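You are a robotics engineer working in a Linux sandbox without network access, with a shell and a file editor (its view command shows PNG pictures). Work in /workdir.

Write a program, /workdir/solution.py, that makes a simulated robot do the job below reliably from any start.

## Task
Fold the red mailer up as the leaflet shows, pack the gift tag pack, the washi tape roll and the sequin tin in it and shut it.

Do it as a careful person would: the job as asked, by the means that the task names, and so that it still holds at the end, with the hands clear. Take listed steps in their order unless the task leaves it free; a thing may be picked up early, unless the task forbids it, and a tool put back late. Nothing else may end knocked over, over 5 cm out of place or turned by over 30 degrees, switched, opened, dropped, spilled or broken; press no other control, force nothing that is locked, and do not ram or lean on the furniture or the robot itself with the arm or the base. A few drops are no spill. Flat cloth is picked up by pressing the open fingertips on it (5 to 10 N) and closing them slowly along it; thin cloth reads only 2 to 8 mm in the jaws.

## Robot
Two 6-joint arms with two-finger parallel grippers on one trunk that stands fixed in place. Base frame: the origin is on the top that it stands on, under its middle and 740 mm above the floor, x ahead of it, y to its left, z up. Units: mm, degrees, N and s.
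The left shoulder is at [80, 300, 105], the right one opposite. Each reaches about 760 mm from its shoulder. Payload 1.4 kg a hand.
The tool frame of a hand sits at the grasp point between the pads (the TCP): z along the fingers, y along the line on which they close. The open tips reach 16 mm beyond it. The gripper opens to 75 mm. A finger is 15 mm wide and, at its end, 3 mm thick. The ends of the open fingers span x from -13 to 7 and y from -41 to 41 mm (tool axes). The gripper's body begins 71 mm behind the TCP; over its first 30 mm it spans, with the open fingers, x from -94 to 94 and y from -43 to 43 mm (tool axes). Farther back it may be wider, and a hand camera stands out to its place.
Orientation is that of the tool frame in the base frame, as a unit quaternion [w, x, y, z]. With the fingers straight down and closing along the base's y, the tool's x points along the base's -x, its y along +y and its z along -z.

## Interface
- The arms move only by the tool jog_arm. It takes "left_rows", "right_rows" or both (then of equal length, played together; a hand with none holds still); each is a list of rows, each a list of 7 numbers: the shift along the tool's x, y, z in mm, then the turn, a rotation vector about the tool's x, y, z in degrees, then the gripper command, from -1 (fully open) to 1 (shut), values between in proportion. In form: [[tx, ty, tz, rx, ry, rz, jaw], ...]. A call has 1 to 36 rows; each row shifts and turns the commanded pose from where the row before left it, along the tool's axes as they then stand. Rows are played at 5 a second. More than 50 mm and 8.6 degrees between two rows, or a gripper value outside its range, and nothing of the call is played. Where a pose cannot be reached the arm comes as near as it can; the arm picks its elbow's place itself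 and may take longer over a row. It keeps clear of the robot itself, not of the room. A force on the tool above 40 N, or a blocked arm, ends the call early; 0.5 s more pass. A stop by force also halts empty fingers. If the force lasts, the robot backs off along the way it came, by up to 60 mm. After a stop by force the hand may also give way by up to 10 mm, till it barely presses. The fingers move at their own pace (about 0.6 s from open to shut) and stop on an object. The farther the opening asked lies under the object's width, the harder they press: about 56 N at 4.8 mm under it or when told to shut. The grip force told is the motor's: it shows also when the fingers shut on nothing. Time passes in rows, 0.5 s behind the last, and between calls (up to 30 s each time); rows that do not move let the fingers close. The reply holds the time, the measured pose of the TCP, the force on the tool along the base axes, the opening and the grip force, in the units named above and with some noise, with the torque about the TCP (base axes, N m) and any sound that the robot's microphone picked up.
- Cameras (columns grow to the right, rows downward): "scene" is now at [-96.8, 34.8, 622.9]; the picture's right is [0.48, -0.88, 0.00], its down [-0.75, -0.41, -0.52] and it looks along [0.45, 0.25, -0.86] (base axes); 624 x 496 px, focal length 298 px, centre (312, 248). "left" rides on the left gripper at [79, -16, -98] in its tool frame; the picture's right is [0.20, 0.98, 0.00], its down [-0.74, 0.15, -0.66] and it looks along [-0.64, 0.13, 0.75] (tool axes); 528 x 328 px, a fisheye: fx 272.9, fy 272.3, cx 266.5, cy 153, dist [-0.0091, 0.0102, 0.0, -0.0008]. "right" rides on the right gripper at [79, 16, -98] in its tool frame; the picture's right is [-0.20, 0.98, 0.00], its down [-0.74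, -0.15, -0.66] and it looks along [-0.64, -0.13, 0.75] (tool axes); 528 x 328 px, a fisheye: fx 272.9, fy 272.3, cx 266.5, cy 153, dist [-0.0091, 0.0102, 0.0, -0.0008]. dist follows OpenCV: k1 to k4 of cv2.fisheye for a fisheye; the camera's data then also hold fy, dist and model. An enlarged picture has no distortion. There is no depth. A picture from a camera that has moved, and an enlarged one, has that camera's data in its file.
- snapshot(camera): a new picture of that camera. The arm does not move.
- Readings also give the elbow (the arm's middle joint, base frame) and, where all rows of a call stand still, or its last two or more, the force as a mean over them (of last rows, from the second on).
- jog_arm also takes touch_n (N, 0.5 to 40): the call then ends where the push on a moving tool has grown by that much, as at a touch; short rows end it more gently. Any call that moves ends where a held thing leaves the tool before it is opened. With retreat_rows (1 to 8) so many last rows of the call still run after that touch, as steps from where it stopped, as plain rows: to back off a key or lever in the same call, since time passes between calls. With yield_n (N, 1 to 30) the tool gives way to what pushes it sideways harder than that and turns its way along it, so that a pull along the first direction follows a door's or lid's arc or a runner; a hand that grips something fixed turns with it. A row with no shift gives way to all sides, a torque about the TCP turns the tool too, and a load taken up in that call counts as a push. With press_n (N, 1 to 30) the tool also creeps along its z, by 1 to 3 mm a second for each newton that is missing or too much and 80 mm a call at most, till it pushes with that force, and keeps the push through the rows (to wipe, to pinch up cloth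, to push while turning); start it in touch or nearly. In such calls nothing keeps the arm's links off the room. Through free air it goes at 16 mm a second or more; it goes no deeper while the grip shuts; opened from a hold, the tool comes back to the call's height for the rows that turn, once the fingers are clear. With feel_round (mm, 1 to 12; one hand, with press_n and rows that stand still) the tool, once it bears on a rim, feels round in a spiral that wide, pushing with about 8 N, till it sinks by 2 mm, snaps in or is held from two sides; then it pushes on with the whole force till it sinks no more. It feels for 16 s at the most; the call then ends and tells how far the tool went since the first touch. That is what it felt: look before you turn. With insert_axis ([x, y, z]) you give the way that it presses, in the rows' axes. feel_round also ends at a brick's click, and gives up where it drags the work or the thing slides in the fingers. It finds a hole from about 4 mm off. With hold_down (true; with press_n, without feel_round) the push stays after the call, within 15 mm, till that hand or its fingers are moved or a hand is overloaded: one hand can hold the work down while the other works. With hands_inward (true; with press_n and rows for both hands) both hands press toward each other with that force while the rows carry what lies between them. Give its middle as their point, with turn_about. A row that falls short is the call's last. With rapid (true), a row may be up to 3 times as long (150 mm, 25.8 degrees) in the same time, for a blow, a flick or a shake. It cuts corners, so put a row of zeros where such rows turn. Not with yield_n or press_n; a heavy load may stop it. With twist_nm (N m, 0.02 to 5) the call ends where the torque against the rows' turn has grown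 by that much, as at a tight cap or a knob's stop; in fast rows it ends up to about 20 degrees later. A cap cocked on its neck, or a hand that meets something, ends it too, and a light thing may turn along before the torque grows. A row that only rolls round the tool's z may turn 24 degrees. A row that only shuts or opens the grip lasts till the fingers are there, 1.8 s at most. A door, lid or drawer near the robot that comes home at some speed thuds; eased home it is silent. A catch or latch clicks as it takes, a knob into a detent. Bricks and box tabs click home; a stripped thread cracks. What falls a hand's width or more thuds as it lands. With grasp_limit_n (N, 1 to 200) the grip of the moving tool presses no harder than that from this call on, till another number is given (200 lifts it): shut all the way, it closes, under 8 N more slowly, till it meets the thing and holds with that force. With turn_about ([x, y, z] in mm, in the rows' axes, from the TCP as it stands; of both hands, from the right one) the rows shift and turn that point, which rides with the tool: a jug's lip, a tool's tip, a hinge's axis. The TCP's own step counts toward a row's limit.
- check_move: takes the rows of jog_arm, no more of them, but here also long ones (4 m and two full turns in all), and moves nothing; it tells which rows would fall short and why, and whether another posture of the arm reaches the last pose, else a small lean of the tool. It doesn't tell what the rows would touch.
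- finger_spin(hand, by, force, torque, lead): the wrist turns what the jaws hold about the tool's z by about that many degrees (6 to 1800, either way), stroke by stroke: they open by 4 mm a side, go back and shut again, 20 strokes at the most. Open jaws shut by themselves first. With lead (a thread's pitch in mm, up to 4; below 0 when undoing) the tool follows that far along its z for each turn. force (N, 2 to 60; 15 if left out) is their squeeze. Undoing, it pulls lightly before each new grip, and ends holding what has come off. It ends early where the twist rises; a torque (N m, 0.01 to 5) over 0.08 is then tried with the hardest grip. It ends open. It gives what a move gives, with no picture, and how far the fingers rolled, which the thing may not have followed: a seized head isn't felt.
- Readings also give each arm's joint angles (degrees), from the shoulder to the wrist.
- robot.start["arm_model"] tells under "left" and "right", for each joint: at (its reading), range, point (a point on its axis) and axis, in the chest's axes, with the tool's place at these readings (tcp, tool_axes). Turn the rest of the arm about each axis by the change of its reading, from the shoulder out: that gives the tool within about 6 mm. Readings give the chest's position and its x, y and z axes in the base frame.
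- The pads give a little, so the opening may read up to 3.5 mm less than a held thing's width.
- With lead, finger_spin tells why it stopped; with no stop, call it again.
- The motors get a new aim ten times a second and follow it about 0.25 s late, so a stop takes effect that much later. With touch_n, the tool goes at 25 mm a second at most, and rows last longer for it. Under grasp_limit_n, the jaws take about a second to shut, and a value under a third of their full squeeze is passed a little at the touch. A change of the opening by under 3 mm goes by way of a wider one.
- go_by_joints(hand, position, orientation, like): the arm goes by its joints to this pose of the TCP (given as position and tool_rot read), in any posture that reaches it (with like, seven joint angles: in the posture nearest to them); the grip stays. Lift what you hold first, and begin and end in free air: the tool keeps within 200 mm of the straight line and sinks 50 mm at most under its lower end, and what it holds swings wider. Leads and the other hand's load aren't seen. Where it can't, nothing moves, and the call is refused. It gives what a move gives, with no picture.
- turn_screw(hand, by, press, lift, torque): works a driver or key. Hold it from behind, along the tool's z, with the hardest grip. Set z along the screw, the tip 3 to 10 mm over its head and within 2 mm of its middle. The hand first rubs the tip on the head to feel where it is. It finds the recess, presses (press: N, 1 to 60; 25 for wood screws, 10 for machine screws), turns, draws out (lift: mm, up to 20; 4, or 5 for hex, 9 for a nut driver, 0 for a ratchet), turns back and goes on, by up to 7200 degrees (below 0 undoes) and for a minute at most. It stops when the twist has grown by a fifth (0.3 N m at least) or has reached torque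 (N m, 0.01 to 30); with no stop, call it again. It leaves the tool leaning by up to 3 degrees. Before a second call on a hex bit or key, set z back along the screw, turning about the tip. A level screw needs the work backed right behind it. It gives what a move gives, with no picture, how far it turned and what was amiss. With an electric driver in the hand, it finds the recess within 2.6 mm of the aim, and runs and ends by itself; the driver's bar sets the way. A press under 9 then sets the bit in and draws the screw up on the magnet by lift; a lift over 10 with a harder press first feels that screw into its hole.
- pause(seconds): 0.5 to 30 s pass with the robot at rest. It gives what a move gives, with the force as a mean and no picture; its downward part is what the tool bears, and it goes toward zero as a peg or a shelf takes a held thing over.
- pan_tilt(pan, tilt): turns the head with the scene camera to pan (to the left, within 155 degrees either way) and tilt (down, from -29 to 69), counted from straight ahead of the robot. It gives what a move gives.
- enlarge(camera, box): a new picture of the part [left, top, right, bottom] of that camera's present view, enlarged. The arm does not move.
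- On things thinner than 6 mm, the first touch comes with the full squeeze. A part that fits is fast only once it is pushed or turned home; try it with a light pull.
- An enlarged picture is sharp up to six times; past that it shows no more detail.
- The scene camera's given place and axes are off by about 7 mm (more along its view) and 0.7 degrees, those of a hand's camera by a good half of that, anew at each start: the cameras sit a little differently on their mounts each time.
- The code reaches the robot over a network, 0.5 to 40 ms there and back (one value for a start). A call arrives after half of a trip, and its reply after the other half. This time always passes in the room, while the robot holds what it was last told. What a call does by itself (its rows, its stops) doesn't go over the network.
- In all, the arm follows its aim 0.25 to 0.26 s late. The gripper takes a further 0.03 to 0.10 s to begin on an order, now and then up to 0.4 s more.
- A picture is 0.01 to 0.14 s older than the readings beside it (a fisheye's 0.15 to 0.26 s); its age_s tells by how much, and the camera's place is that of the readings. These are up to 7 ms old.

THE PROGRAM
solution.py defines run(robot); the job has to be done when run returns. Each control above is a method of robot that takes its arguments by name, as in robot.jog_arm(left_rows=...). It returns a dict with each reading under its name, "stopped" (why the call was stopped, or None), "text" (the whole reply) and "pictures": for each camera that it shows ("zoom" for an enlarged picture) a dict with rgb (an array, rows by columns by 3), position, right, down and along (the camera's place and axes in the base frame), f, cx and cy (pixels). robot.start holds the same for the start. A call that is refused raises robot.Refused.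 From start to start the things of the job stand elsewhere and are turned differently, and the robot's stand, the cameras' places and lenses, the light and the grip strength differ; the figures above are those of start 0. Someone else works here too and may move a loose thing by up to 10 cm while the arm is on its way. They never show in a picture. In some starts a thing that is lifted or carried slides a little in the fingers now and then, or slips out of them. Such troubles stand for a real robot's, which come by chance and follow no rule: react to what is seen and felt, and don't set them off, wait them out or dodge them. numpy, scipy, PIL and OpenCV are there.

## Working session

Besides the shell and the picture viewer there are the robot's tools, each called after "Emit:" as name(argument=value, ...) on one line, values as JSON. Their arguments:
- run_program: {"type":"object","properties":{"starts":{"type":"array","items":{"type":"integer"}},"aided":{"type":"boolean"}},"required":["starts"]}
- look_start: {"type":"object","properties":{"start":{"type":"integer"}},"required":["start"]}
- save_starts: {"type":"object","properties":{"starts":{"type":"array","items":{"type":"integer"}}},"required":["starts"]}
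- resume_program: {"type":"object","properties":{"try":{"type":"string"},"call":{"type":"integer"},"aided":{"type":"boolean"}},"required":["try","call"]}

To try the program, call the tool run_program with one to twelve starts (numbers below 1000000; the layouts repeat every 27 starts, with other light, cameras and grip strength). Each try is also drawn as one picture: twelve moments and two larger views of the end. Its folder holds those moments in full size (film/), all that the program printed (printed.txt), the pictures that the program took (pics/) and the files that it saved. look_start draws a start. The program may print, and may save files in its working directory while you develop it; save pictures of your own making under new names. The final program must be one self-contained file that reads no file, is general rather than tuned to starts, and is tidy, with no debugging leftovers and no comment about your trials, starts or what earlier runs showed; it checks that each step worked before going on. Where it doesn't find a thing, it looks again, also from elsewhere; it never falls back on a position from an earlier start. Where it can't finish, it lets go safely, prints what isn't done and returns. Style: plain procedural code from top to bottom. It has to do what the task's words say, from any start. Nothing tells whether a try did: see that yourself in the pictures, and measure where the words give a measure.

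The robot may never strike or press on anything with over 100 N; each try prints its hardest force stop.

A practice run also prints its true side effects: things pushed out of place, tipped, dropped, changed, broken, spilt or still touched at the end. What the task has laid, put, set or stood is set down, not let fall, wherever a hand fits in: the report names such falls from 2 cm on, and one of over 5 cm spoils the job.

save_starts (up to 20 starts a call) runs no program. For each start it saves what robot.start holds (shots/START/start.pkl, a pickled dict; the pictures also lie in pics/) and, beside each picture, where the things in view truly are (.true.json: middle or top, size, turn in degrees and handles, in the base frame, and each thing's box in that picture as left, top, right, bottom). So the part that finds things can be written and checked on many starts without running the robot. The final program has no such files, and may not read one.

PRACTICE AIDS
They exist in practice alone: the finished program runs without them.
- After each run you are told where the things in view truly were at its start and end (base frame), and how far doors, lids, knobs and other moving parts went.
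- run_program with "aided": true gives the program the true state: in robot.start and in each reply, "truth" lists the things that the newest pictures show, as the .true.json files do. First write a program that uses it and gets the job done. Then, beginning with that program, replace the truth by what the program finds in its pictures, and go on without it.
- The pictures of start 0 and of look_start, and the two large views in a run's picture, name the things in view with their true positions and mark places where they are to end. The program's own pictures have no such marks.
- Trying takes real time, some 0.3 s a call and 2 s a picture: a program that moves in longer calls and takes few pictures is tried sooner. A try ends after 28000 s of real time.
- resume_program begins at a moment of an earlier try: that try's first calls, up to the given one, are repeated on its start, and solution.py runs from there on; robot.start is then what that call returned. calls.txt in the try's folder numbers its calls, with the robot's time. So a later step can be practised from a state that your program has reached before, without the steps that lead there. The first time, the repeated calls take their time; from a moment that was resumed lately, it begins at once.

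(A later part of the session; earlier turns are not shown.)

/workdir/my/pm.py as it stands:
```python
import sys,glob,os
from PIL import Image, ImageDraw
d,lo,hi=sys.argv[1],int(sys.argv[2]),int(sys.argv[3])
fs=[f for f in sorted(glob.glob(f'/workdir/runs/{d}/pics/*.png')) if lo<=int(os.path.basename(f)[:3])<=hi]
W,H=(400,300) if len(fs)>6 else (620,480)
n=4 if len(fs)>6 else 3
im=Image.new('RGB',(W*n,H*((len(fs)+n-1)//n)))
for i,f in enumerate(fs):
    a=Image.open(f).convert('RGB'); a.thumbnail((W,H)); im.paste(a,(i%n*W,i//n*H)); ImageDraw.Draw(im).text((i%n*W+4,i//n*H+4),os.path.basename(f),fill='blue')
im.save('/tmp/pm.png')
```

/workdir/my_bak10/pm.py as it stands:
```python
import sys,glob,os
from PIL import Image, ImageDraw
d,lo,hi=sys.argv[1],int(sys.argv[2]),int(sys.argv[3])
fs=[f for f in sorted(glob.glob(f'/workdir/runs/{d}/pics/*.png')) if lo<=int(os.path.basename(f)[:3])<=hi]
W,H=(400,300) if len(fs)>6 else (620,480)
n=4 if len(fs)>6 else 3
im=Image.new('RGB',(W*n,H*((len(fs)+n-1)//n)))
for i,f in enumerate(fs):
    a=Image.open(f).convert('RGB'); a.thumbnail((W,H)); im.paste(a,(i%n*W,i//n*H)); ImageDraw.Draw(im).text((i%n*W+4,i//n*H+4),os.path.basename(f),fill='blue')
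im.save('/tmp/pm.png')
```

```bash
cd /workdir && sed -n 1,60p final.py; sed -n 160,540p final.py
```

```text
"""Fold a red mailer from its flat blank, pack three things in it and shut it.

The flat blank serves as the target on which arms and cameras are calibrated. From then on a model of its
panels is fitted to a picture after every step, which tells whether the step worked and where the next one
has to act. Card springs back, so each crease is bent past its final angle and held there for a moment.
Units: mm, degrees, N and s. A pose is a pair of a position P and a matrix of axes R, in the base frame.
"""
import re
from contextlib import suppress
from itertools import product, takewhile

import cv2
import numpy as np
from scipy.ndimage import map_coordinates
from scipy.optimize import least_squares
from scipy.spatial.distance import cdist
from scipy.spatial.transform import Rotation as Rot


# ---- The robot -------------------------------------------------------------------------------------------------------

UP = np.array([0., 0., 1.])

# Where each arm stands, and the sign of y on its side.
BASE = {'left': np.array([60., 300., 0.]), 'right': np.array([60., -300., 0.])}
SIDE = {'left': 1, 'right': -1}
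OTHER = {'left': 'right', 'right': 'left'}

# Per joint: range (degrees), stiffness (N mm per radian), and sag under the hand's weight (degrees per mm of lever).
LIMITS = np.array([[-148, 148], [-88, 118], [2, 175], [-88, 88], [-88, 88], [-118, 118]], float)
STIFF = np.array([80., 80, 60, 10, 12, 10]) * 1000
SAG = np.array([0, 0.45 / 400, 0.4 / 400, 0.35 / 100, 0.8 / 100, 0])

# An arm's errors, as expected before calibration: six joint offsets, shift, tilt and scale of the arm, then shift and
# turn of its camera.
USUAL_ERROR = np.array([0, 0, 0, 0, 0, 0, 0, 0, 0, 0, -0.7, -0.6, 0, 0, 0, 0, 0, 0])
ERROR_SPREAD = np.array([1, 1, 1, 2, 2, 2.5, 4, 4, 2, 0.3, 0.3, 0.4, 4, 4, 4, 0.4, 0.4, 0.4])

# In the tool frame: the closed fingertips, the front corners of the open ones, and points on the hull of the hand.
TIP = np.array([-1., 0, 15.])
FINGER_ENDS = np.array([[5, -39, 15.5], [5, 39, 15.5]])
GRIPPER = [(x, k * y, z) for k in (-1, 0, 1)
           for x, y, z in [(0, 6, 14), (-37, 10, -15), (-95, 25, -57), (-95, 45, -72), (-95, 45, -100), (-45, 48, -75),
                           (5, 48, -75), (-66, 22, -195), (-22, 22, -195)]]
HULL = {hand: np.array(GRIPPER + [(x, -m * y, -98) for x in (62, 96) for y in (0, 32)]) for hand, m in SIDE.items()}

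# What the program knows: the last reply, commanded poses, calibration, the mailer's state, holds and things seen.
S = {}


class Setback(Exception):
    """A step went wrong in a way that can be tried again."""


class Unfinished(Exception):
    """A step failed as often as it may be tried."""


# ---- Geometry --------------------------------------------------------------------------------------------------------

def fk(hand, q):
    """The tool pose at these joint angles."""
    return chain(hand, q)[:2]


def clearance(hand, P, R):
    """The gap between the hand and its own upper arm or base."""
    base, shoulder, elbow = chain(hand, ik(hand, P, R)[0])[2][:3]
    gaps = []
    for part, radius in [((83, -20 * SIDE[hand], -114), 11), ((-37, 0, -77), 68), ((-10, 0, -10), 40)]:
        for a, b, thickness in [(shoulder, elbow, 50), (base, base + 95 * UP, 66)]:
            p, d = P + R @ part - a, b - a
            gaps.append(np.linalg.norm(p - np.clip(p @ d / (d @ d), 0, 1) * d) - radius - thickness)
    return min(gaps)


def room(hand, P, R):
    """A margin for reach and self-contact together; below zero the pose is to be avoided."""
    return min(ik(hand, P, R)[1], (clearance(hand, P, R) - 15) / 3)


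def obstacle_gap(points):
    """How far the nearest of the points stays from the leaflet and the board."""
    gaps = [100]
    if S.get('leaflet'):
        u, v, z = ((points - S['leaflet'][0]) @ S['leaflet'][1]).T
        gaps.append(np.max([abs(u) - 210, 0.47 * z - 0.88 * v, z - 265], 0).min())
    if S.get('board'):
        centre, B, half = S['board']
        u, v, z = abs((points - centre) @ B).T
        inner = np.maximum(u - half[0], v - half[1])
        gaps.append(np.minimum(np.maximum(inner, 10 * (z - 5)) + 10, np.maximum(inner + 22, 3 * (z - 15))).min())
    return min(gaps)


def leeway(hand, P, R):
    """The margin of room(), also counting the leaflet, the board, the camera pole and the other arm."""
    points = P + HULL[hand] @ R.T
    x, y, z = points.T
    pole, other_arm = np.hypot(x + 0.3 * z, y).min() - 75, np.hypot(x - 60, y + 300 * SIDE[hand]).min() - 62
    return min(room(hand, P, R), (min(obstacle_gap(points), pole, other_arm) - 12) / 3)


def spaced(hand, P, R):
    """The pose, moved outward if the hand would come too near its own arm."""
    out = unit((P - BASE[hand]) * [1, 1, 0])
    for _ in range(12):
        if clearance(hand, P, R) < 30:
            P = P + 8 * out
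    return P, R


def torques(hand, q, point, F):
    """The joint torques from a force at a point of the tool."""
    P, R, joints, axes = chain(hand, q)
    return np.array([axis @ cross(P + R @ point - joint, F) for joint, axis in zip(joints, axes)])


def sagged(hand, q):
    """The joint angles after the hand's weight has bent the arm."""
    return q + SAG * torques(hand, q, np.array([-35, 0, -110]), -UP)


def corrected(hand, q, error):
    """The tool pose at these joint angles, given the arm's errors."""
    P, R = fk(hand, q + error[:6])
    Q = rotation([error[9], error[10], 0])
    return BASE[hand] + error[6:9] + (1 + error[11] / 100) * Q @ (P - BASE[hand]), Q @ R


def true_pose(hand, P, R):
    """Where the tool really is when the motors read this pose."""
    return corrected(hand, sagged(hand, ik(hand, P, R)[0]), S['error'][hand])


def motor_pose(hand, P, R):
    """What the motors must read for the tool to be at this pose."""
    p, Q = P, R
    for _ in range(3):
        got, turned = true_pose(hand, p, Q) if ik(hand, p, Q)[1] > -12 else (P, R)
        p, Q = p + P - got, R @ turned.T @ Q
    q, slack = ik(hand, p, Q)
    return (p, Q) if slack > 0 else fk(hand, np.clip(q, *LIMITS.T))


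def pose_at(hand, p, R, F=None, tip=TIP):
    """The pose that puts a fingertip at p; with F, the pose beyond it at which the soft arm pushes with that force."""
    P = np.asarray(p, float) - R @ tip
    if F is None:
        return P, R
    q = ik(hand, P, R)[0]
    return fk(hand, q + np.degrees(torques(hand, q, tip, F) / STIFF))


def leaning(hand, p, tilt, roll=0):
    """Tool axes for p that lean away from the arm's base."""
    r = unit((np.asarray(p) - BASE[hand]) * [1, 1, 0])
    z = -UP * np.cos(np.radians(tilt)) + r * np.sin(np.radians(tilt))
    return frame(z, turn(z, roll) @ -r)


def tool(hand, p, z, y):
    """Tool axes with the fingers along z and closing along y, whichever way round is easier to reach at p."""
    z = unit(z)
    return max((frame(z, cross(s * np.asarray(y, float), z)) for s in (1, -1)),
               key=lambda R: ik(hand, *pose_at(hand, p, R))[1])


def pad_of(R, facing, gap):
    """The tip of the finger whose pad faces this way when the jaws are open by gap."""
    return TIP - np.sign(R[:, 1] @ facing) * np.array([0, gap / 2, 0])


def home(hand):
    """The resting pose, out of the head camera's view of the work."""
    p = np.array([290., SIDE[hand] * 300, 120])
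    return pose_at(hand, p, leaning(hand, p, 15))


def nearest_first(p):
    """Both hands, the one nearer to p first."""
    return sorted(BASE, key=lambda hand: np.linalg.norm(p - BASE[hand]))


# ---- Readings and moves ----------------------------------------------------------------------------------------------

def note(r):
    """Keep a reply, and count the clicks heard."""
    S['last'] = r
    S['clicks'] = S.get('clicks', 0) + str(r.get('heard')).count('click')
    return r


def wait(seconds):
    """Let time pass."""
    note(S['robot'].pause(seconds=seconds))


def reading(hand):
    """The tool pose as the motors read it."""
    r = S['last']
    w, x, y, z = r[hand + '_tool_rot']
    return np.array(r[hand + '_position'], float), Rot.from_quat([x, y, z, w]).as_matrix()


def measured(hand):
    """The tool pose after calibration."""
    return true_pose(hand, *reading(hand))


def tip_of(hand, tip=TIP):
    """Where a fingertip is."""
    P, R = measured(hand)
    return P + R @ tip


def sync(hand):
    """Take the measured pose as the commanded one."""
    S['cmd'][hand] = measured(hand)


def begin(robot):
    """Set up the state from the start's readings."""
    S.update(robot=robot, last=robot.start, cmd={}, jaw={},
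             error=dict(scene=np.zeros(6), left=USUAL_ERROR, right=USUAL_ERROR))
    for hand in BASE:
        sync(hand)
        S['jaw'][hand] = -1


def jaw_for(gap):
    """The gripper command for an opening."""
    return 1 - gap / 37.5


def pinching(hand):
    """Whether there is card between the shut fingers."""
    return 1 < S['last'][hand + '_width'] < 6


def holding(hand):
    """The opening, if one of the things is in the fingers; a Setback if not."""
    width = S['last'][hand + '_width']
    if not 38 < width < 58:
        raise Setback('nothing in the fingers')
    return width


def play(paths, jaws=None, resumes=5, **opts):
    """Play a path for one or both hands. Goes on after a stop that does no harm; any other is a Setback."""
    S['jaw'].update(jaws or {})
    count = min(36, max(map(len, paths.values())))
    rows, before = {h + '_rows': [] for h in paths}, dict(S['cmd'])
    for h, path in paths.items():
        P0, R0 = motor_pose(h, *S['cmd'][h])
        for k in range(count):
            S['cmd'][h] = path[min(k, len(path) - 1)]
            P, R = motor_pose(h, *S['cmd'][h])
            row = np.r_[R0.T @ (P - P0), Rot.from_matrix(R0.T @ R).as_rotvec(degrees=True)]
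            row /= max(1, np.linalg.norm(row[:3]) / 49.5, np.linalg.norm(row[3:]) / 8.55)
            rows[h + '_rows'].append([*row.tolist(), float(S['jaw'][h])])
            P0, R0 = P0 + R0 @ row[:3], R0 @ rotation(row[3:])
    try:
        r = note(S['robot'].jog_arm(**rows, **opts))
    except S['robot'].Refused as refusal:
        S['cmd'].update(before)
        raise Setback(refusal)
    short = {h: re.search(r'row (\d+).*short by ([\d.]+)', r[key]) for h in paths
             for key in r if key.startswith(h + ' hand out of reach')}
    if r['stopped']:
        row = re.search(r'row (\d+) \((\w+) hand', r['stopped'])
        harmless = row and ('left the tool' in r['stopped'] or row[2] not in paths)
        paths = {h: paths.get(h, [S['cmd'][h]]) for h in BASE}
        for h in BASE:
            sync(h)
        if not (harmless and resumes):
            raise Setback(r['stopped'])
        return play({h: dense(S['cmd'][h], path[int(row[1]) - 1:] or path[-1:], 30) for h, path in paths.items()}, None,
                    resumes - 1, **opts)
    if short:
        count = min(int(row[1]) for row in short.values())
        S['cmd'].update({h: measured(h) if h in short else path[:count][-1] for h, path in paths.items()})
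        if not resumes or max(float(row[2]) for row in short.values()) > 30:
            raise Setback('out of reach')
    rest = {h: dense(S['cmd'][h], path[count:], 46, 8.3) for h, path in paths.items() if path[count:]}
    return play(rest, None, resumes - bool(short), **opts) if rest else r


def move(hand, poses, step=30, jaw=None, **opts):
    """Move one hand through the poses."""
    return play({hand: dense(S['cmd'][hand], poses, step)}, None if jaw is None else {hand: jaw}, **opts)


def both(*stations, step=30, jaw=None, **opts):
    """Move both hands in step through stations, each a function from hand to pose."""
    paths, at = {h: [] for h in BASE}, dict(S['cmd'])
    for station in stations:
        goal = {h: station(h) for h in BASE}
        n = max(len(dense(at[h], [goal[h]], step)) for h in BASE)
        for h in BASE:
            paths[h] += [between(at[h], goal[h], k / n) for k in range(1, n + 1)]
        at = goal
    return play(paths, None if jaw is None else dict.fromkeys(BASE, jaw), **opts)


def shift(hand, d, step=30, **opts):
    """Move a hand by d without turning it."""
    P, R = S['cmd'][hand]
    return move(hand, [(P + np.asarray(d, float), R)], step, **opts)


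def back_off(hand, by=70):
    """Draw a hand back along its fingers."""
    P, R = S['cmd'][hand]
    move(hand, [(P - by * R[:, 2], R)])


def grip(hand, jaw, rows=3, **opts):
    """Open or shut the fingers where they are."""
    return play({hand: [S['cmd'][hand]] * rows}, {hand: jaw}, **opts)


def joint_path(hand, P, R, start=None):
    """A path through free air that turns the joints evenly."""
    start = start or S['cmd'][hand]
    q0, q1 = ik(hand, *start)[0], ik(hand, P, R)[0]
    n = int(max(2, np.abs(q1 - q0).max() / 5))
    lowest = min(P[2], start[0][2])
    stations = [fk(hand, q0 + (q1 - q0) * k / n) for k in range(1, n)]
    return dense(start, [spaced(hand, np.r_[p[:2], max(p[2], lowest)], Q) for p, Q in stations] + [(P, R)], 44, 8.0)


def swing(hand, P, R, jaw=None):
    """Go to a pose through free air."""
    return play({hand: joint_path(hand, np.asarray(P, float), R)}, None if jaw is None else {hand: jaw})


def reach(hand, p, R, jaw, by=70, tip=TIP):
    """Go to the pose that lies so far back from p along the fingers."""
    swing(hand, *pose_at(hand, p - by * R[:, 2], R, tip=tip), jaw=jaw)


def settle(hand, tol=1.0, tries=3):
    """Make up for the distance by which friction leaves the hand short of its command."""
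    goal = S['cmd'][hand]
    for _ in range(tries):
        sync(hand)
        if np.linalg.norm(S['cmd'][hand][0] - goal[0]) < tol:
            break
        move(hand, [goal, goal])
    S['cmd'][hand] = goal


def settle_both():
    """The same for both hands at once."""
    goal = dict(S['cmd'])
    for hand in BASE:
        sync(hand)
    both(goal.get, goal.get)


def land(hand, p, R, tip=TIP):
    """Lower a fingertip until it rests on what lies at p; returns that point as felt."""
    p = p * [1, 1, 0]
    move(hand, [pose_at(hand, p + 14 * UP, R, None, tip)])
    settle(hand, tries=1)
    move(hand, [pose_at(hand, p - 6 * UP, R, None, tip)], step=5)
    return p + tip_of(hand, tip)[2] * UP


def press(hand, p, R, newtons, aside=0):
    """Press the fingertips down on p and keep the push."""
    move(hand, [pose_at(hand, p + 12 * UP, R)], step=20)
    settle(hand, tries=1)
    move(hand, [pose_at(hand, p, R), pose_at(hand, p, R, -4 * UP)], step=8)
    p = tip_of(hand)
    move(hand, [pose_at(hand, p, R, -newtons * UP), pose_at(hand, p, R, aside - newtons * UP)], step=12)
    S['held', hand] = p, R


def unpress(hand, rise=40):
    """End that push and rise."""
    p, R = tip_of(hand), S.pop(('held', hand))[1]
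    move(hand, [pose_at(hand, p, R), pose_at(hand, p + rise * UP, R)], step=15)


def unload(hand):
    """Take the push off a hand."""
    R = S.pop(('held', hand), measured(hand))[1]
    move(hand, [pose_at(hand, tip_of(hand), R)], step=15)


def set_down(hand):
    """Lower a thing that is still in the fingers until it touches."""
    if S.pop(('load', hand), False) and S['last'][hand + '_width'] > 12:
        shift(hand, -tip_of(hand)[2] * UP, step=5, touch_n=8)


def part_fingers(hand):
    """Open the fingers if they hold anything."""
    width = S['last'][hand + '_width']
    if width > 0.8:
        grip(hand, jaw_for(np.clip(width + 12, 40, 75)), grasp_limit_n=200)


def leave(hand):
    """Rise clear of the mailer and go home round its side."""
    p, R = tip_of(hand), S['cmd'][hand][1]
    p[2] = max(p[2], 105)
    out = np.array([0, SIDE[hand] * np.clip(275 - SIDE[hand] * p[1], 0, 170), 0])
    away = [pose_at(hand, p + out / 4, R), pose_at(hand, p + out - [20, 0, 0], R)]
    first, *rest = [spaced(hand, *pose) for pose in dense(S['cmd'][hand], away, 30)]
    move(hand, [first, *takewhile(lambda pose: ik(hand, *pose)[1] > -3, rest)], step=44)
    swing(hand, *home(hand))


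def let_go(hand):
    """End a hold and go home."""
    unload(hand)
    part_fingers(hand)
    leave(hand)


def go_home(*hands):
    """Send these hands home, or both."""
    play({h: joint_path(h, *home(h)) for h in hands or BASE})
    for hand in hands or BASE:
        settle(hand, 25, 2)


def clear_hands():
    """Let go safely with both hands, the one that steadies the mailer last."""
    for hand in sorted(BASE, key=lambda h: ('held', h) in S):
        if np.linalg.norm(S['cmd'][hand][0] - home(hand)[0]) > 25:
            for step in (unload, set_down, part_fingers, back_off, leave):
                with suppress(Setback):
                    step(hand)


# ---- The mailer ------------------------------------------------------------------------------------------------------
# Its state is a dict of x, y, yaw and an angle for each panel (0 flat, 90 folded). Its own frame lies in the middle of
```

```bash
cd /workdir && sed -n 1084,1250p final.py; sed -n 1790,2110p final.py
```

```text
def locate_leaflet(view):
    """Foot and axes of the standing leaflet, found by its grid of red drawings, or None."""
    red = np.where(view['rgb'][..., 0] < 60, 0, cv2.blur(tints(view['rgb'])[..., 1], (3, 3)))
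    drawing, margin = [(-20, -10), (20, -10), (0, 12)], [(-66, -25), (66, -25), (-55, 30), (55, 30),
                                                         (-35, -43), (35, -43)]
    cells = np.array([[(u + du, v + dv) for du, dv in drawing + margin] for u in (-137, 0, 137)
                      for v in (52, 138, 226)])
    sheet = np.dstack([cells[..., 0], 6 + 0.47 * cells[..., 1], 0.88 * cells[..., 1]])
    places, yaws = np.mgrid[200:650:8, -450:451:8, 0:1].reshape(3, -1).T, np.arange(-170, -9, 4)
    samples = (sampled(view, red, places[:, None, None] + sheet @ turn(UP, yaw).T) for yaw in yaws)
    score = np.array([np.clip((seen[..., :3].min(2) - seen[..., 3:].max(2)) / 0.25, 0, 1).mean(1) for seen in samples])
    weight = score ** 8 / (score ** 8).sum()
    return (weight.sum(0) @ places, turn(UP, weight.sum(1) @ yaws)) if score.max() > 0.45 else None


def locate_board(view):
    """Middle, axes and half size of the green board, or None."""
    grid = np.moveaxis(np.mgrid[-200:700:4, -750:750:4, 6:7][..., 0], 0, 2)
    green = sampled(view, (tints(view['rgb'])[..., 1] < -0.35) & ~view['hidden'], grid).astype('u1')
    _, labels, stats, _ = cv2.connectedComponentsWithStats(cv2.morphologyEx(green, cv2.MORPH_CLOSE, np.ones((5, 5))))
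    if stats[1:, 4].max(initial=0) < 200:
        return None
    (x, y), size, yaw = cv2.minAreaRect(grid[labels == 1 + stats[1:, 4].argmax()][:, :2].astype('f4'))
    return np.array([x, y, 0]), turn(UP, yaw), np.array(size) / 2


# ---- Moves on the blank ----------------------------------------------------------------------------------------------

def slide(box, goal):
    """Drag the flat blank towards the goal under a fingertip."""
    d = inside(goal, 0, 0, 0) - inside(box, 0, 0, 0)
    d *= min(1.7, 190 / np.linalg.norm(d))

    def merit(choice):
        hand, p, R = choice
        return min(3, *(leeway(hand, *pose_at(hand, q, R)) for q in (p, p + 50 * UP, p + d, p + d + 40 * UP)))

    spots = [(hand, inside(box, x, y, 3)) for hand in nearest_first(inside(box, 0, 0, 0))
             for x, y in [(0, 0), (0, 95), (0, 186), (130, 0), (-130, 0)]]
    hand, p, R = max(((hand, p, leaning(hand, p + d / 2, tilt)) for hand, p in spots for tilt in (0, 8, 15)), key=merit)
    reach(hand, p + 20 * UP, R, 1, 30)
    p = land(hand, p, R)
    move(hand, [pose_at(hand, p + d * k, R, -4 * UP + 4 * unit(d)) for k in (0, 0.5, 1)], step=12)
    S['held', hand] = p, R
    unpress(hand, 50)


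def shove(box, degrees):
    """Turn the flat blank by pushing sideways on its tuck flap."""
    m, stops = np.sign(degrees), [pivoted(box, a) for a in np.linspace(0, degrees, 6)]
    p, middle = inside(box, 104 * m, 268, 0), inside(stops[2], 80 * m, 264, 0)
    hand = nearest_first(middle)[0]
    R = max((leaning(hand, middle, tilt) for tilt in (15, 25, 35)),
            key=lambda R: min(6, leeway(hand, *pose_at(hand, p + 3 * UP, R))))
    reach(hand, p + 20 * UP, R, 1, 30)
    land(hand, p, R)
    for stop in stops:
        move(hand, [pose_at(hand, inside(stop, 82 * m, 264, tip_of(hand)[2]), R, -4 * UP - 1.5 * m * axes(stop)[0])],
             step=8)
    S['held', hand] = p, R
    unpress(hand, 50)


def flip_grasp(hand, box, flap, x, deg, leans=(0, 6, -6, 12, -12, 18, -18)):
    """The margin and the tool axes of the best posture for flip()."""
    edge, inward = flap_edge(box, flap, x)
    across, options = cross(UP, inward), []
    for aside in leans:
        for s in (1, -1):
            R = turn(inward, aside) @ frame(-UP, s * across)
            poses = [pose_at(hand, edge + 74 * inward + h * UP, turn(across, a) @ R, None, pad_of(R, -inward, 74))
                     for a, h in [(-7, 33), (-7, 3), (deg / 2, 43), (deg, 3)]]
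            P, Q = poses[-1]
            ease = min((P + HULL[hand] @ Q.T)[HULL[hand][:, 2] < -50, 2].min() / 3 - 4,
                       *(leeway(hand, *pose) for pose in poses))
            options.append((min(ease, 4) - abs(aside) / 100 + min(ik(hand, *pose)[1] for pose in poses) / 1000, R))
    return max(options, key=lambda option: option[0])


def flip(hand, box, flap, x, deg, dip, squeeze):
    """Raise a flat flap: one finger pins its crease, the other draws its edge up as the jaws close and the hand tips.
    """
    edge, inward = flap_edge(box, flap, x)
    tipped = lambda a, R: turn(cross(UP, inward), a) @ R
    R = flip_grasp(hand, box, flap, x, deg)[1]
    pusher, anchor = pad_of(R, inward, 74), pad_of(R, -inward, 74)
    swing(hand, *pose_at(hand, edge - 9 * inward + 35 * UP, tipped(-7, R), None, pusher), jaw=jaw_for(74))
    p = land(hand, edge - 9 * inward, tipped(-7, R), pusher)
    move(hand, [pose_at(hand, p + k * inward, tipped(-7, R), -3 * UP + 1.5 * inward, pusher) for k in (0, 18)], step=5)
    p = tip_of(hand, pusher) + 74 * inward + 3 * UP
    at = lambda a, n: pose_at(hand, p, tipped(a, R), 2 * inward - n * UP, anchor)
    move(hand, [at(-dip, 6), at(-dip, 16)], step=6)
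    r = grip(hand, 1, 6, grasp_limit_n=12)
    gap = r[hand + '_width']
    p, anchor = p - (74 - gap) / 2 * inward, pad_of(R, -inward, gap)
    try:
        for group in np.array_split(np.linspace(-2, deg, 24), 4):
            if S['last'][hand + '_width'] < 53:
                break
            move(hand, [at(a, 20) for a in group], grasp_limit_n=squeeze if group[0] > 0 else 12)
        else:
            wait(2)
            move(hand, [at(0.45 * deg, 20)], step=10)
    except Setback:
        pass
    R = measured(hand)[1]
    move(hand, [pose_at(hand, tip_of(hand, anchor) + 2 * UP, R, None, anchor)] * 3, jaw=-1, grasp_limit_n=200)
    anchor = pad_of(R, -inward, 75)
    move(hand, [pose_at(hand, p + 14 * UP, R, None, anchor), pose_at(hand, p + 45 * UP, R, None, anchor)], step=12)


def pinch_front(hand, box, x, R):
    """Grip the half-raised front wall from above and stand it up."""
    angle = np.radians(box['front'])
    edge_y, edge_z = -61.5 - 64 * np.cos(angle), 1.5 + 64 * np.sin(angle)
    depth = min(26, edge_z - 7)
    p = inside(box, x, max(edge_y + 27, -88), edge_z - depth)
    reach(hand, p, R, -1, depth + 25)
    move(hand, [pose_at(hand, p + 12 * UP, R)])
    settle(hand, tries=1)
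    move(hand, [pose_at(hand, p, R)], step=10)
    grip(hand, 1, 5, grasp_limit_n=16)
    move(hand, [pose_at(hand, inside(box, x, -68, 66 - depth), R)], step=5)
    grip(hand, 1, 3, grasp_limit_n=200)


def carried(box, route, P, R):
    """The hand's poses as it goes with the mailer along a route."""
    P, R = (P - inside(box, 0, 0, 0)) @ turn(UP, box['yaw']), turn(UP, -box['yaw']) @ R
    return [(inside(stop, *P), turn(UP, stop['yaw']) @ R) for stop in route]


def carry_grasp(hand, box, route):
    """The grip on the front wall that gets farthest along the route: (merit, hand, axes, part of the route)."""
    ex, ey = axes(box)
    options = []
    for aside in (0, 10, -10, 20, -20):
        for s in (1, -1):
            R = turn(ey, aside) @ frame(-UP, s * ex)
            paths = [carried(box, route, *pose_at(hand, inside(box, near_end(box, hand, 24), y, z), R))
                     for y, z in [(-64, 45), (-90, 75)]]
            ease = np.minimum.accumulate([min(leeway(hand, *a), leeway(hand, *b)) for a, b in zip(*paths)])
            count = max(2, (ease > 0).sum())
            options.append((10 * count + min(ease[count - 1], 6) - abs(aside) / 100
                            + min(ik(hand, *pose)[1] for pose in paths[0]) / 1000, hand, R, route[:count]))
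    return max(options, key=lambda option: option[0])


def carry(hand, box, R, route):
    """Move the blank along a route by its front wall."""
    ey = axes(box)[1]
    pinch_front(hand, box, near_end(box, hand, 24), R)
    p = tip_of(hand)
    p = p + (-64 - (p - inside(box, 0, 0, 0)) @ ey) * ey + 4 * UP
    poses = carried(box, route, *pose_at(hand, p, R))
    move(hand, [(P - k * axes(stop)[1], Q) for (P, Q), stop, k in zip(poses, route, np.linspace(0, 10, len(route)))],
         step=20)
    settle(hand, tries=1)
    shift(hand, -4 * UP)
    P, R = S['cmd'][hand]
    move(hand, [(P - 18 * axes(route[-1])[1], R)] * 3, jaw=-1)
    back_off(hand, 40)


def pin_floor(box, hand):
                     [(-11, -80, 84, 0, 167, 66), (-11, -25, 26, 0, 167, 66), (-24, -90, 90, 0, 180, 0)]),
            'wall': ([(-262, -1, 22, -93, 93, -50), (-287, -1, 39, -93, 93, -50), (-93, 104, 44, -91, 91, -52),
                      (-203, 82, 67, -93, 93, -50), (-202, -82, 69, 0, 126, 0), (-149, -59, 36, 0, 126, 0),
                      (-154, -82, 34, 0, 126, 0)], [(66, -85, 70, 173, 0, -50)])}


def ease_at(box, task, hand):
    """The least margin of a task's postures with the mailer at this pose."""
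    B, mirror = turn(UP, box['yaw']), np.array([SIDE[hand], 1, 1])
    poses = [(h, np.array(posture)) for h, postures in zip((hand, OTHER[hand]), POSTURES[task]) for posture in postures]
    return min(leeway(h, [box['x'], box['y'], 0] + B @ (mirror * p[:3]),
                      B @ (mirror[:, None] * rotation(p[3:]) * mirror[[1, 0, 2]])) for h, p in poses)


def crowding(box):
    """A cost for how near the mailer comes to the leaflet, the board and the robot."""
    points = rim_points(box)
    x, y, z = points.T
    robot = np.minimum(np.hypot(x + 0.3 * z, y) - 25, np.hypot(x - 60, abs(y) - 300) - 50)[z > 10]
    return 0.7 * max(0, 12 - obstacle_gap(points)) + 1.5 * max(0, 10 - robot.min(initial=10))


def roomy(wanted, ease=lambda box: 0, turns=0, span=(6, 8)):
    """The pose near the wanted one with room for the mailer and the hands, and its cost."""
    placed = lambda d: {k: wanted[k] + v for k, v in zip(('x', 'y', 'yaw'), d)}
    least, best = np.inf, np.zeros(3)
    for step, counts in [(20, (*span, turns)), (6, (2, 2, min(turns, 2)))]:
        offsets = best + step * np.array([*product(*(range(-n, n + 1) for n in counts))]) / [1, 1, 4]
        for detour, d in sorted(((0.04 * np.linalg.norm(d * [1, 1, 4]), d) for d in offsets), key=lambda pair: pair[0]):
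            cost = detour + (crowding({**S['box'], **placed(d)}) if detour < least else 0)
            cost += 3 * max(0, -ease(placed(d))) if cost < least else 0
            if cost < least:
                least, best = cost, d
            if cost < 4 and not detour:
                return {**placed(d), 'cost': cost}
    return {**placed(best), 'cost': least}


def route_to(goal):
    """A smooth route of poses from the mailer to the goal, round the obstacles."""
    box = S['box']
    placed = lambda stop: dict(zip(('x', 'y', 'yaw'), stop))
    start = np.array([box['x'], box['y'], box['yaw']])
    way = np.array([goal['x'] - box['x'], goal['y'] - box['y'], (goal['yaw'] - box['yaw'] + 180) % 360 - 180])
    offsets = np.array([*product(range(-60, 61, 10), range(-75, 76, 15), [0])])
    routes, costs = start[None, None], np.zeros(1)
    for t in np.linspace(0, 1, 11)[1:]:
        stops = start + t * way + (offsets if t < 1 else np.zeros((1, 3)))
        total = costs[:, None] + 0.004 * cdist(routes[:, -1], stops) ** 2
        routes = np.concatenate([routes[total.argmin(0)], stops[:, None]], 1)
        costs = total.min(0) + [crowding({**box, 'front': 85, **placed(stop)}) for stop in stops]
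    return [placed(stop) for stop in routes[0]]


def front_flipper(box):
    """The best way to flip the front wall: (margin, hand, place along the wall)."""
    edge = inside(box, 0, -125, 0)
    options = [(hand, near_end(box, hand, x)) for hand in nearest_first(edge) if SIDE[hand] * edge[1] > -130
               for x in (30, -15)]
    return max(((min(2, flip_grasp(hand, box, 'front', x, 52, (0, 12, -12))[0]), hand, x) for hand, x in options),
               key=lambda option: option[0])


def flipping_ease(box):
    """The margin for flipping the front wall with the blank at this pose."""
    return min(front_flipper(box)[0] - 2, (box['x'] - 190) / 5, (135 - box['y']) / 5)


def sideways_spot(turner):
    """Where the blank can lie crosswise, with its front wall towards this hand."""
    wanted = dict(x=272, y=97 * SIDE[turner], yaw=90 + 95 * SIDE[turner])
    return roomy(wanted, lambda box: ease_at(box, 'back', OTHER[turner]) - 2, 3)


def best_carry(hand, goal):
    """The best grip for carrying the blank to the goal, with this hand preferred."""
    route = route_to(goal)
    return max((carry_grasp(h, S['box'], route) for h in (hand, OTHER[hand])), key=lambda option: min(option[0], 110))


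# ---- Trying and looking ----------------------------------------------------------------------------------------------

# The lid shut, half shut and open.
LID_STATES = dict(lid=90, tuck=90, back=90), dict(lid=50, tuck=65), dict(lid=20, tuck=55)


def attempts(what, count=3):
    """Count the tries at a step; raises Unfinished when the loop runs out."""
    yield from range(count)
    raise Unfinished(what)


def until(done, what, count):
    """Count the tries at a step until it is seen to be done; raises Unfinished if it never is."""
    yield from takewhile(lambda _: not done(), range(count))
    if not done():
        raise Unfinished(what)


def tried(step, *args):
    """Whether a step ran through. After a Setback the hands are cleared."""
    try:
        step(*args)
        return True
    except Setback:
        clear_hands()
        return False


def look(*outcomes):
    """Update the mailer's state from a new picture. The outcomes are the changes that the last step may have made."""
    before = S['box']
    priors = [{**before, **outcome} for outcome in (*outcomes, {})]
    spread = dict(x=8, y=8, yaw=3, **{wall: 3 for wall in ('front', 'back') if before.get(wall, 0) > 10})
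    if any(('held', hand) in S for hand in BASE):
        spread.pop('front', None)
    spread.update({k: np.clip(abs(v - before.get(k, 0)) / 3, 6, 15) for outcome in outcomes
                   for k, v in outcome.items()})
    for wide in (0, 1):
        view = close_up(np.vstack([rim_points(prior) for prior in priors]), 25 + 25 * wide)
        box = best_fit(view, priors, spread)
        if misfit(view, box) < 700:
            break
        spin = (priors[0]['yaw'] - before['yaw'] + 180) % 360 - 180

        def on_the_way(t):
            return dict(yaw=before['yaw'] + t * spin, **{k: before[k] + t * (priors[0][k] - before[k]) for k in 'xy'})

        stages = (0, 0.33, 0.67, 1) if pose_of(priors[0]) != pose_of(before) else (0,)
        priors = [box] + [{**prior, **on_the_way(t)} for prior in priors for t in stages]
        spread = {**{k: 2 * v for k, v in spread.items()}, 'x': 35, 'y': 35, 'yaw': 15}
    S['box'] = {**box, 'yaw': (box['yaw'] + 30) % 360 - 30}
    if misfit(view, box) > 5400:
        raise Setback('the mailer is not where it was')
    return S['box']


def find_again():
    """Search for the mailer round its last place, from more than one head direction."""
    for pan in (15, -20, 45):
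        box = S['box']
        around = [{**box, 'x': box['x'] + dx, 'y': box['y'] + dy} for dx, dy in product((0, -80, 80), repeat=2)]
        S['box'] = best_fit(head(pan, 62), around, dict(x=30, y=30, yaw=18))
        with suppress(Setback):
            return look()
    raise Unfinished('make out how the mailer lies')


def look_across(hand, *outcomes):
    """Look at the lid from the side with a hand's camera; returns whether picture and state agree."""
    box, way = S['box'], SIDE[hand] * turn(UP, 20 * SIDE[hand]) @ axes(S['box'])[0]
    swing(hand, *pose_at(hand, inside(box, 0, 10, 150) - 200 * way, frame(lean(way, 43), -way)), jaw=-1)
    wait(0.5)
    view = snap(hand)
    S['box'] = best_fit(view, [{**box, **outcome} for outcome in (*outcomes, {})],
                        dict(x=3, y=3, yaw=1.5, back=3, lid=10, tuck=10))
    return misfit(view, S['box']) < 1200


def look_at_lid():
    """Update the lid's state from the head's view and a hand's, which must agree."""
    look(*LID_STATES)
    if not look_across('left', *LID_STATES):
        raise Setback('hand and head see the mailer differently')


def lid_opening():
    """The degrees by which the lid was last seen to stand open."""
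    return 181 - angle('back') - angle('lid')


def note_obstacles():
    """Look for the leaflet and the board."""
    S['leaflet'], S['board'] = locate_leaflet(head(15, 62)), locate_board(S['scene'])


def spot_items(view):
    """Note every thing still to pack that a picture shows."""
    for name in S['to pack']:
        score, *place = locate_item(view, name, *TABLE)
        if score > 0.5:
            S['seen'][name] = place


def room_to_work():
    """Take stock of the table; whether the blank can be turned round on it."""
    S['seen'], S['to pack'], S['box'] = {}, list(ITEMS), BENCH
    spot_items(prepare(S['robot'].start['pictures']['scene'], 'scene'))
    S['spots'] = [p[:2] for p, _ in S['seen'].values()]
    note_obstacles()
    return any(sideways_spot(hand)['cost'] < 25 for hand in BASE)


# ---- Step 1: find the blank and calibrate on it ----------------------------------------------------------------------

def find_blank():
    """Find the flat blank, turning the head as needed."""
    for pan, tilt in [(15, 62), (-25, 62), (50, 60), (0, 45)]:
        score, box = locate_blank(head(pan, tilt))
        if score > 0.45:
            S['box'] = fit_edges(close_up(rim_points(box), 12), box, dict(x=30, y=30, yaw=15), (16, 10, 6, 3))[0]
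            return S['box']
    raise Unfinished('find the mailer')


def centre_blank():
    """Slide the blank to where both hands can see and reach it."""
    for _ in range(5):
        box = find_blank()
        middle = 175 + 60 * axes(box)[0][1]
        goal = roomy(dict(x=np.clip(box['x'] + 10, middle - 15, middle + 20), y=10, yaw=box['yaw']), flipping_ease)
        if lies_at(goal, 40) or goal['cost'] > 15:
            return
        tried(slide, box, goal)
        go_home()
    find_blank()


def calibrate():
    """Look at the blank from many sides with both hands, and solve for the errors of arms and cameras."""
    for _ in attempts('match the cameras to the arms', 2):
        scene = close_up(rim_points(S['box']), 12)
        pictures = {hand: [] for hand in BASE}
        for hand, m in SIDE.items():
            for x, y, z, azimuth, tilt, roll in VIEWPOINTS:
                swing(hand, *pose_at(hand, [x, m * y, z], pointing(np.array([1., 0, 0]), m * azimuth, tilt, m * roll)),
                      jaw=-1)
                wait(0.5)
                pictures[hand].append(snap(hand))
            go_home(hand)
        solved = solve_errors(S['box'], scene, pictures)
        if solved:
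            break
        find_blank()
    S['box'], S['error'] = solved
    for hand in BASE:
        sync(hand)
    note_obstacles()


def survey():
    """Bring the blank to the middle and match the cameras to the arms."""
    go_home()
    centre_blank()
    calibrate()


# ---- Step 2: front and back walls ------------------------------------------------------------------------------------

# Changes to the hand's tilt from one try at a flip to the next.
DIPS = 0, -1.5, 1.5


def make_room(first):
    """Turn or slide the blank so that a hand can get at its front wall."""
    box = S['box']
    goals = {degrees: roomy(pivoted(box, degrees), flipping_ease) for degrees in (0, 48, -48)}
    degrees = min(goals, key=lambda d: goals[d]['cost'] + abs(d) / (6 if first else 3))
    if degrees:
        tried(shove, box, degrees)
    elif not lies_at(goals[0], 8):
        tried(slide, box, goals[0])
    go_home()
    look(pivoted(box, degrees) if degrees else pose_of(goals[0]))


def raise_front():
    """Flip the front wall until it stands far enough to be gripped."""
    for attempt in until(lambda: angle('front') > 17, 'raise the front wall', 10):
        ease, hand, x = front_flipper(S['box'])
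        if (ease < 0 or S['box']['x'] < 165) and attempt < 5:
            make_room(attempt == 0)
        else:
            tried(flip, hand, S['box'], 'front', x, 52, 4 + DIPS[attempt % 3], min(18 + attempt, 24))
            go_home()
            look({'front': 35})


def turn_blank(hand, goal):
    """Carry the blank by its front wall until it lies at the goal."""
    for _ in until(lambda: lies_at(goal, 28, 9), 'turn the blank', 5):
        raise_front()
        _, carrier, R, route = best_carry(hand, goal)
        if tried(carry, carrier, S['box'], R, route):
            leave(carrier)
        look({**pose_of(route[-1]), 'front': 42})


def bend_back(hand, holder):
    """Crease the back wall while the other hand pins the floor."""
    pin_floor(S['box'], holder)
    box = look()
    if angle('back') < 15:
        lift_lid(box, hand)
        box = look({'back': 30, 'lid': 4, 'tuck': 0})
    else:
        swing(hand, *pose_at(hand, over_crease(box, hand, 290, 25), facing_crease(box, hand, 60)), jaw=1)
    if angle('back') > 15:
        crease_back(box, hand)
    go_home(hand)
    unpress(holder, 15)
    back_off(holder, 80)
    go_home(holder)


def raise_back(hand):
    """Raise the tuck flap as a handle, then the back wall, until it stands."""
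    for attempt in until(lambda: angle('back') > 79, 'raise the back wall', 8):
        if angle('back') < 15:
            S['box'] = {**pose_of(S['box']), 'front': angle('front')}
            tried(flip, hand, S['box'], 'tuck', 25 * SIDE[hand], 40, 5 + DIPS[attempt % 3], min(12 + 3 * attempt, 24))
            go_home()
            if look({'tuck': 15})['tuck'] < 3:
                continue
        tried(bend_back, hand, OTHER[hand])
        S['box'].update(lid=0, tuck=0)
        look({'back': 86, 'lid': 0, ('back ear', 1): -10, ('back ear', -1): -10}, {'back': 35})


def front_up():
    """Raise the front wall and lay the blank crosswise."""
```

```bash
cd /workdir && python3 my/pm.py 093_start116 79 245; ls runs | grep -E "start(8|35|62|89)$"; cat my/dbg.py | head -120
```

```text
004_start8
083_start35
083_start8
084_start35
084_start8
086_start35
086_start62
087_start89
import copy, pickle, traceback
np.set_printoptions(precision=1, suppress=True, linewidth=200)
STATE=None; DRY=False
KNOWN = {}; LOG = []; VIEWS = []; LINES = []
NAMES = {'front wall': 'front', 'back wall': 'back', 'lid': 'lid', 'tuck flap': 'tuck'}
for _s, _n in ((1, 'right '), (-1, 'left ')):
    for _a, _b in (('front ear', 'front ear'), ('back ear', 'back ear'), ('lid wing', 'wing'), ('outer wall', 'outer'), ('wall top', 'top'), ('inner wall', 'inner')):
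        NAMES[_n + _a] = (_b, _s)
def learn(r):
    for t in r.get('truth') or []: KNOWN[t['name']] = t
def mine(p):
    a, b, d = S.get('gauge', (np.zeros(3), np.zeros(3), 0))
    return b + turn(UP, d) @ (np.array(p, float) - a)
def set_gauge(box):
    if 'red mailer' not in KNOWN: return
    m = KNOWN['red mailer']
    S['gauge'] = np.r_[m['centre'][:2], 0], np.array([box['x'], box['y'], 0]), ((box['yaw'] - m['yaw'] + 180) % 360 - 180) * 0.6
def tb():
    if 'red mailer' not in KNOWN: return S['box']
    m = KNOWN['red mailer']; c = mine(m['centre'])
    box = dict(x=c[0], y=c[1], yaw=(m['yaw'] + S.get('gauge', [0] * 3)[2] + 30) % 360 - 30)
    for n, k in NAMES.items():
        if 'red mailer ' + n in KNOWN: box[k] = KNOWN['red mailer ' + n]['now'] * (1 if isinstance(k, str) else 1)
    return box
def short(k): return k[0].upper() if isinstance(k, str) else ''.join(w[0] for w in k[0].split()) + '+-'[k[1] < 0]
def show(b): return f"({b['x']:.0f},{b['y']:.0f},{b['yaw']:.0f}) " + ' '.join(f'{short(k)}{v:.0f}' for k, v in b.items() if k in PANELS and abs(v) > 2.5 and (isinstance(k, str) or k[0] == 'wing' or not 65 < b.get(('inner', k[1]), 0)))
def ts():
    m = KNOWN.get('red mailer')
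    return show(tb()) + (f" tilt{m['tilt']:.0f}" if m and m['tilt'] > 1 else '')
def say(*a): LINES.append(' '.join(map(str, a)))
def state(): return copy.deepcopy({k: v for k, v in S.items() if k not in ('robot', 'last', 'scene', 'strict')})
def mark(tag):
    if LOG and tag: LOG[-1].setdefault('tags', []).append(tag); LOG[-1]['S'] = state(); LOG[-1]['known'] = dict(KNOWN)
def st(hand, tag='', tip=TIP):
    b = tb(); B = turn(UP, b['yaw'])
    i = lambda v: ','.join('%.0f' % a for a in v)
    mark(tag)
    say(tag, hand[0], i(B.T @ (tip_of(hand, tip) - [b['x'], b['y'], 0])), 'F', i(B.T @ force(hand)), 'w%.0f' % S['last'][hand + '_width'], ts())
class Spy:
    def __init__(s, robot): s.robot = robot; s.start = robot.start; s.Refused = robot.Refused
    def __getattr__(s, name):
        def call(**k):
            r = getattr(s.robot, name)(**k); learn(r)
            if 'left_position' in r: LOG.append(dict(clock=r.get('clock', 0), known=dict(KNOWN), r={k: v for k, v in r.items() if k not in ('pictures', 'text', 'truth')}))
            if r.get('stopped') or [k for k in r if 'reach' in k]: say('STOP', r.get('stopped'), [r[k] for k in r if 'reach' in k])
            if r.get('heard'): say('HEARD', r['heard'])
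            return r
        return call
def keep(tag, camera, view, **more):
    if not DRY: VIEWS.append(dict(tag=tag, camera=camera, picture={k: v for k, v in view.items() if k not in ('redness', 'hidden', 'vote', 'pose', 'q')}, last={k: v for k, v in S['last'].items() if k not in ('pictures', 'text', 'truth')},
                 error=dict(S['error']), truth=tb() if KNOWN else None, tilt=KNOWN.get('red mailer', {}).get('tilt'), items={n: (mine(k['centre']), k.get('yaw')) for n, k in KNOWN.items() if 'mailer' not in n}, **more))
def dump():
    pickle.dump(LOG, open('log.pkl', 'wb')); pickle.dump(VIEWS, open('views.pkl', 'wb')); open('lines.txt', 'w').write('\n'.join(LINES) + '\n')
def expect(*a, **k): pass
def true_item(n): return (mine(KNOWN[n]['centre']), KNOWN[n].get('yaw'), KNOWN[n].get('tilt')) if n in KNOWN else ''
def item_log(n):
    if n in KNOWN: say('ITEM', n, turn(UP, -tb()['yaw']) @ (mine(KNOWN[n]['centre']) - inside(tb(), 0, 0, 0)), KNOWN[n].get('tilt'))
def looked(view, box, bad, wide, camera='scene'):
    import sys
    tag = sys._getframe(2).f_code.co_name
    keep(tag, camera, view, est=dict(box)); tag += '*' * (camera != 'scene'); mark('L:' + tag); t = tb()
    err = {k: (box.get(k, 0) - t.get(k, 0) + 180) % 360 - 180 for k in {*box, *t}}
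    say('LOOK', tag, show(box), 'mis%.0f' % bad, 'WIDE' * wide, '| err', *['%s%+.0f' % (k if k in ('x', 'y', 'yaw') else short(k), e) for k, e in err.items() if abs(e) > (2.5 if k in ('x', 'y', 'yaw') else 5 if isinstance(k, str) else 12)])
_begin = begin
def begin(robot):
    global STATE
    if not DRY and robot.start['clock'] < 1: STATE = None
    _begin(Spy(robot))
    if STATE: S.update(STATE[0]); KNOWN.update(STATE[1])
    learn(robot.start)
    for h in BASE:
        j = 1 - 2 * min(robot.start[h + '_width'], 75) / 75
        if STATE: S['jaw'][h] = 1 if j > 0.9 else -1 if j < -0.97 else j
    if STATE: S['scene'] = snap('scene'); S.setdefault('seen', {}); S.setdefault('to pack', list(ITEMS))
    if STATE and 'seen' not in STATE[0]: S['box'] = tb(); S['turner'] = S.get('W')
def VARIANT(): return int(abs(S['robot'].start['left_position'][2]) * 10) % 4
```

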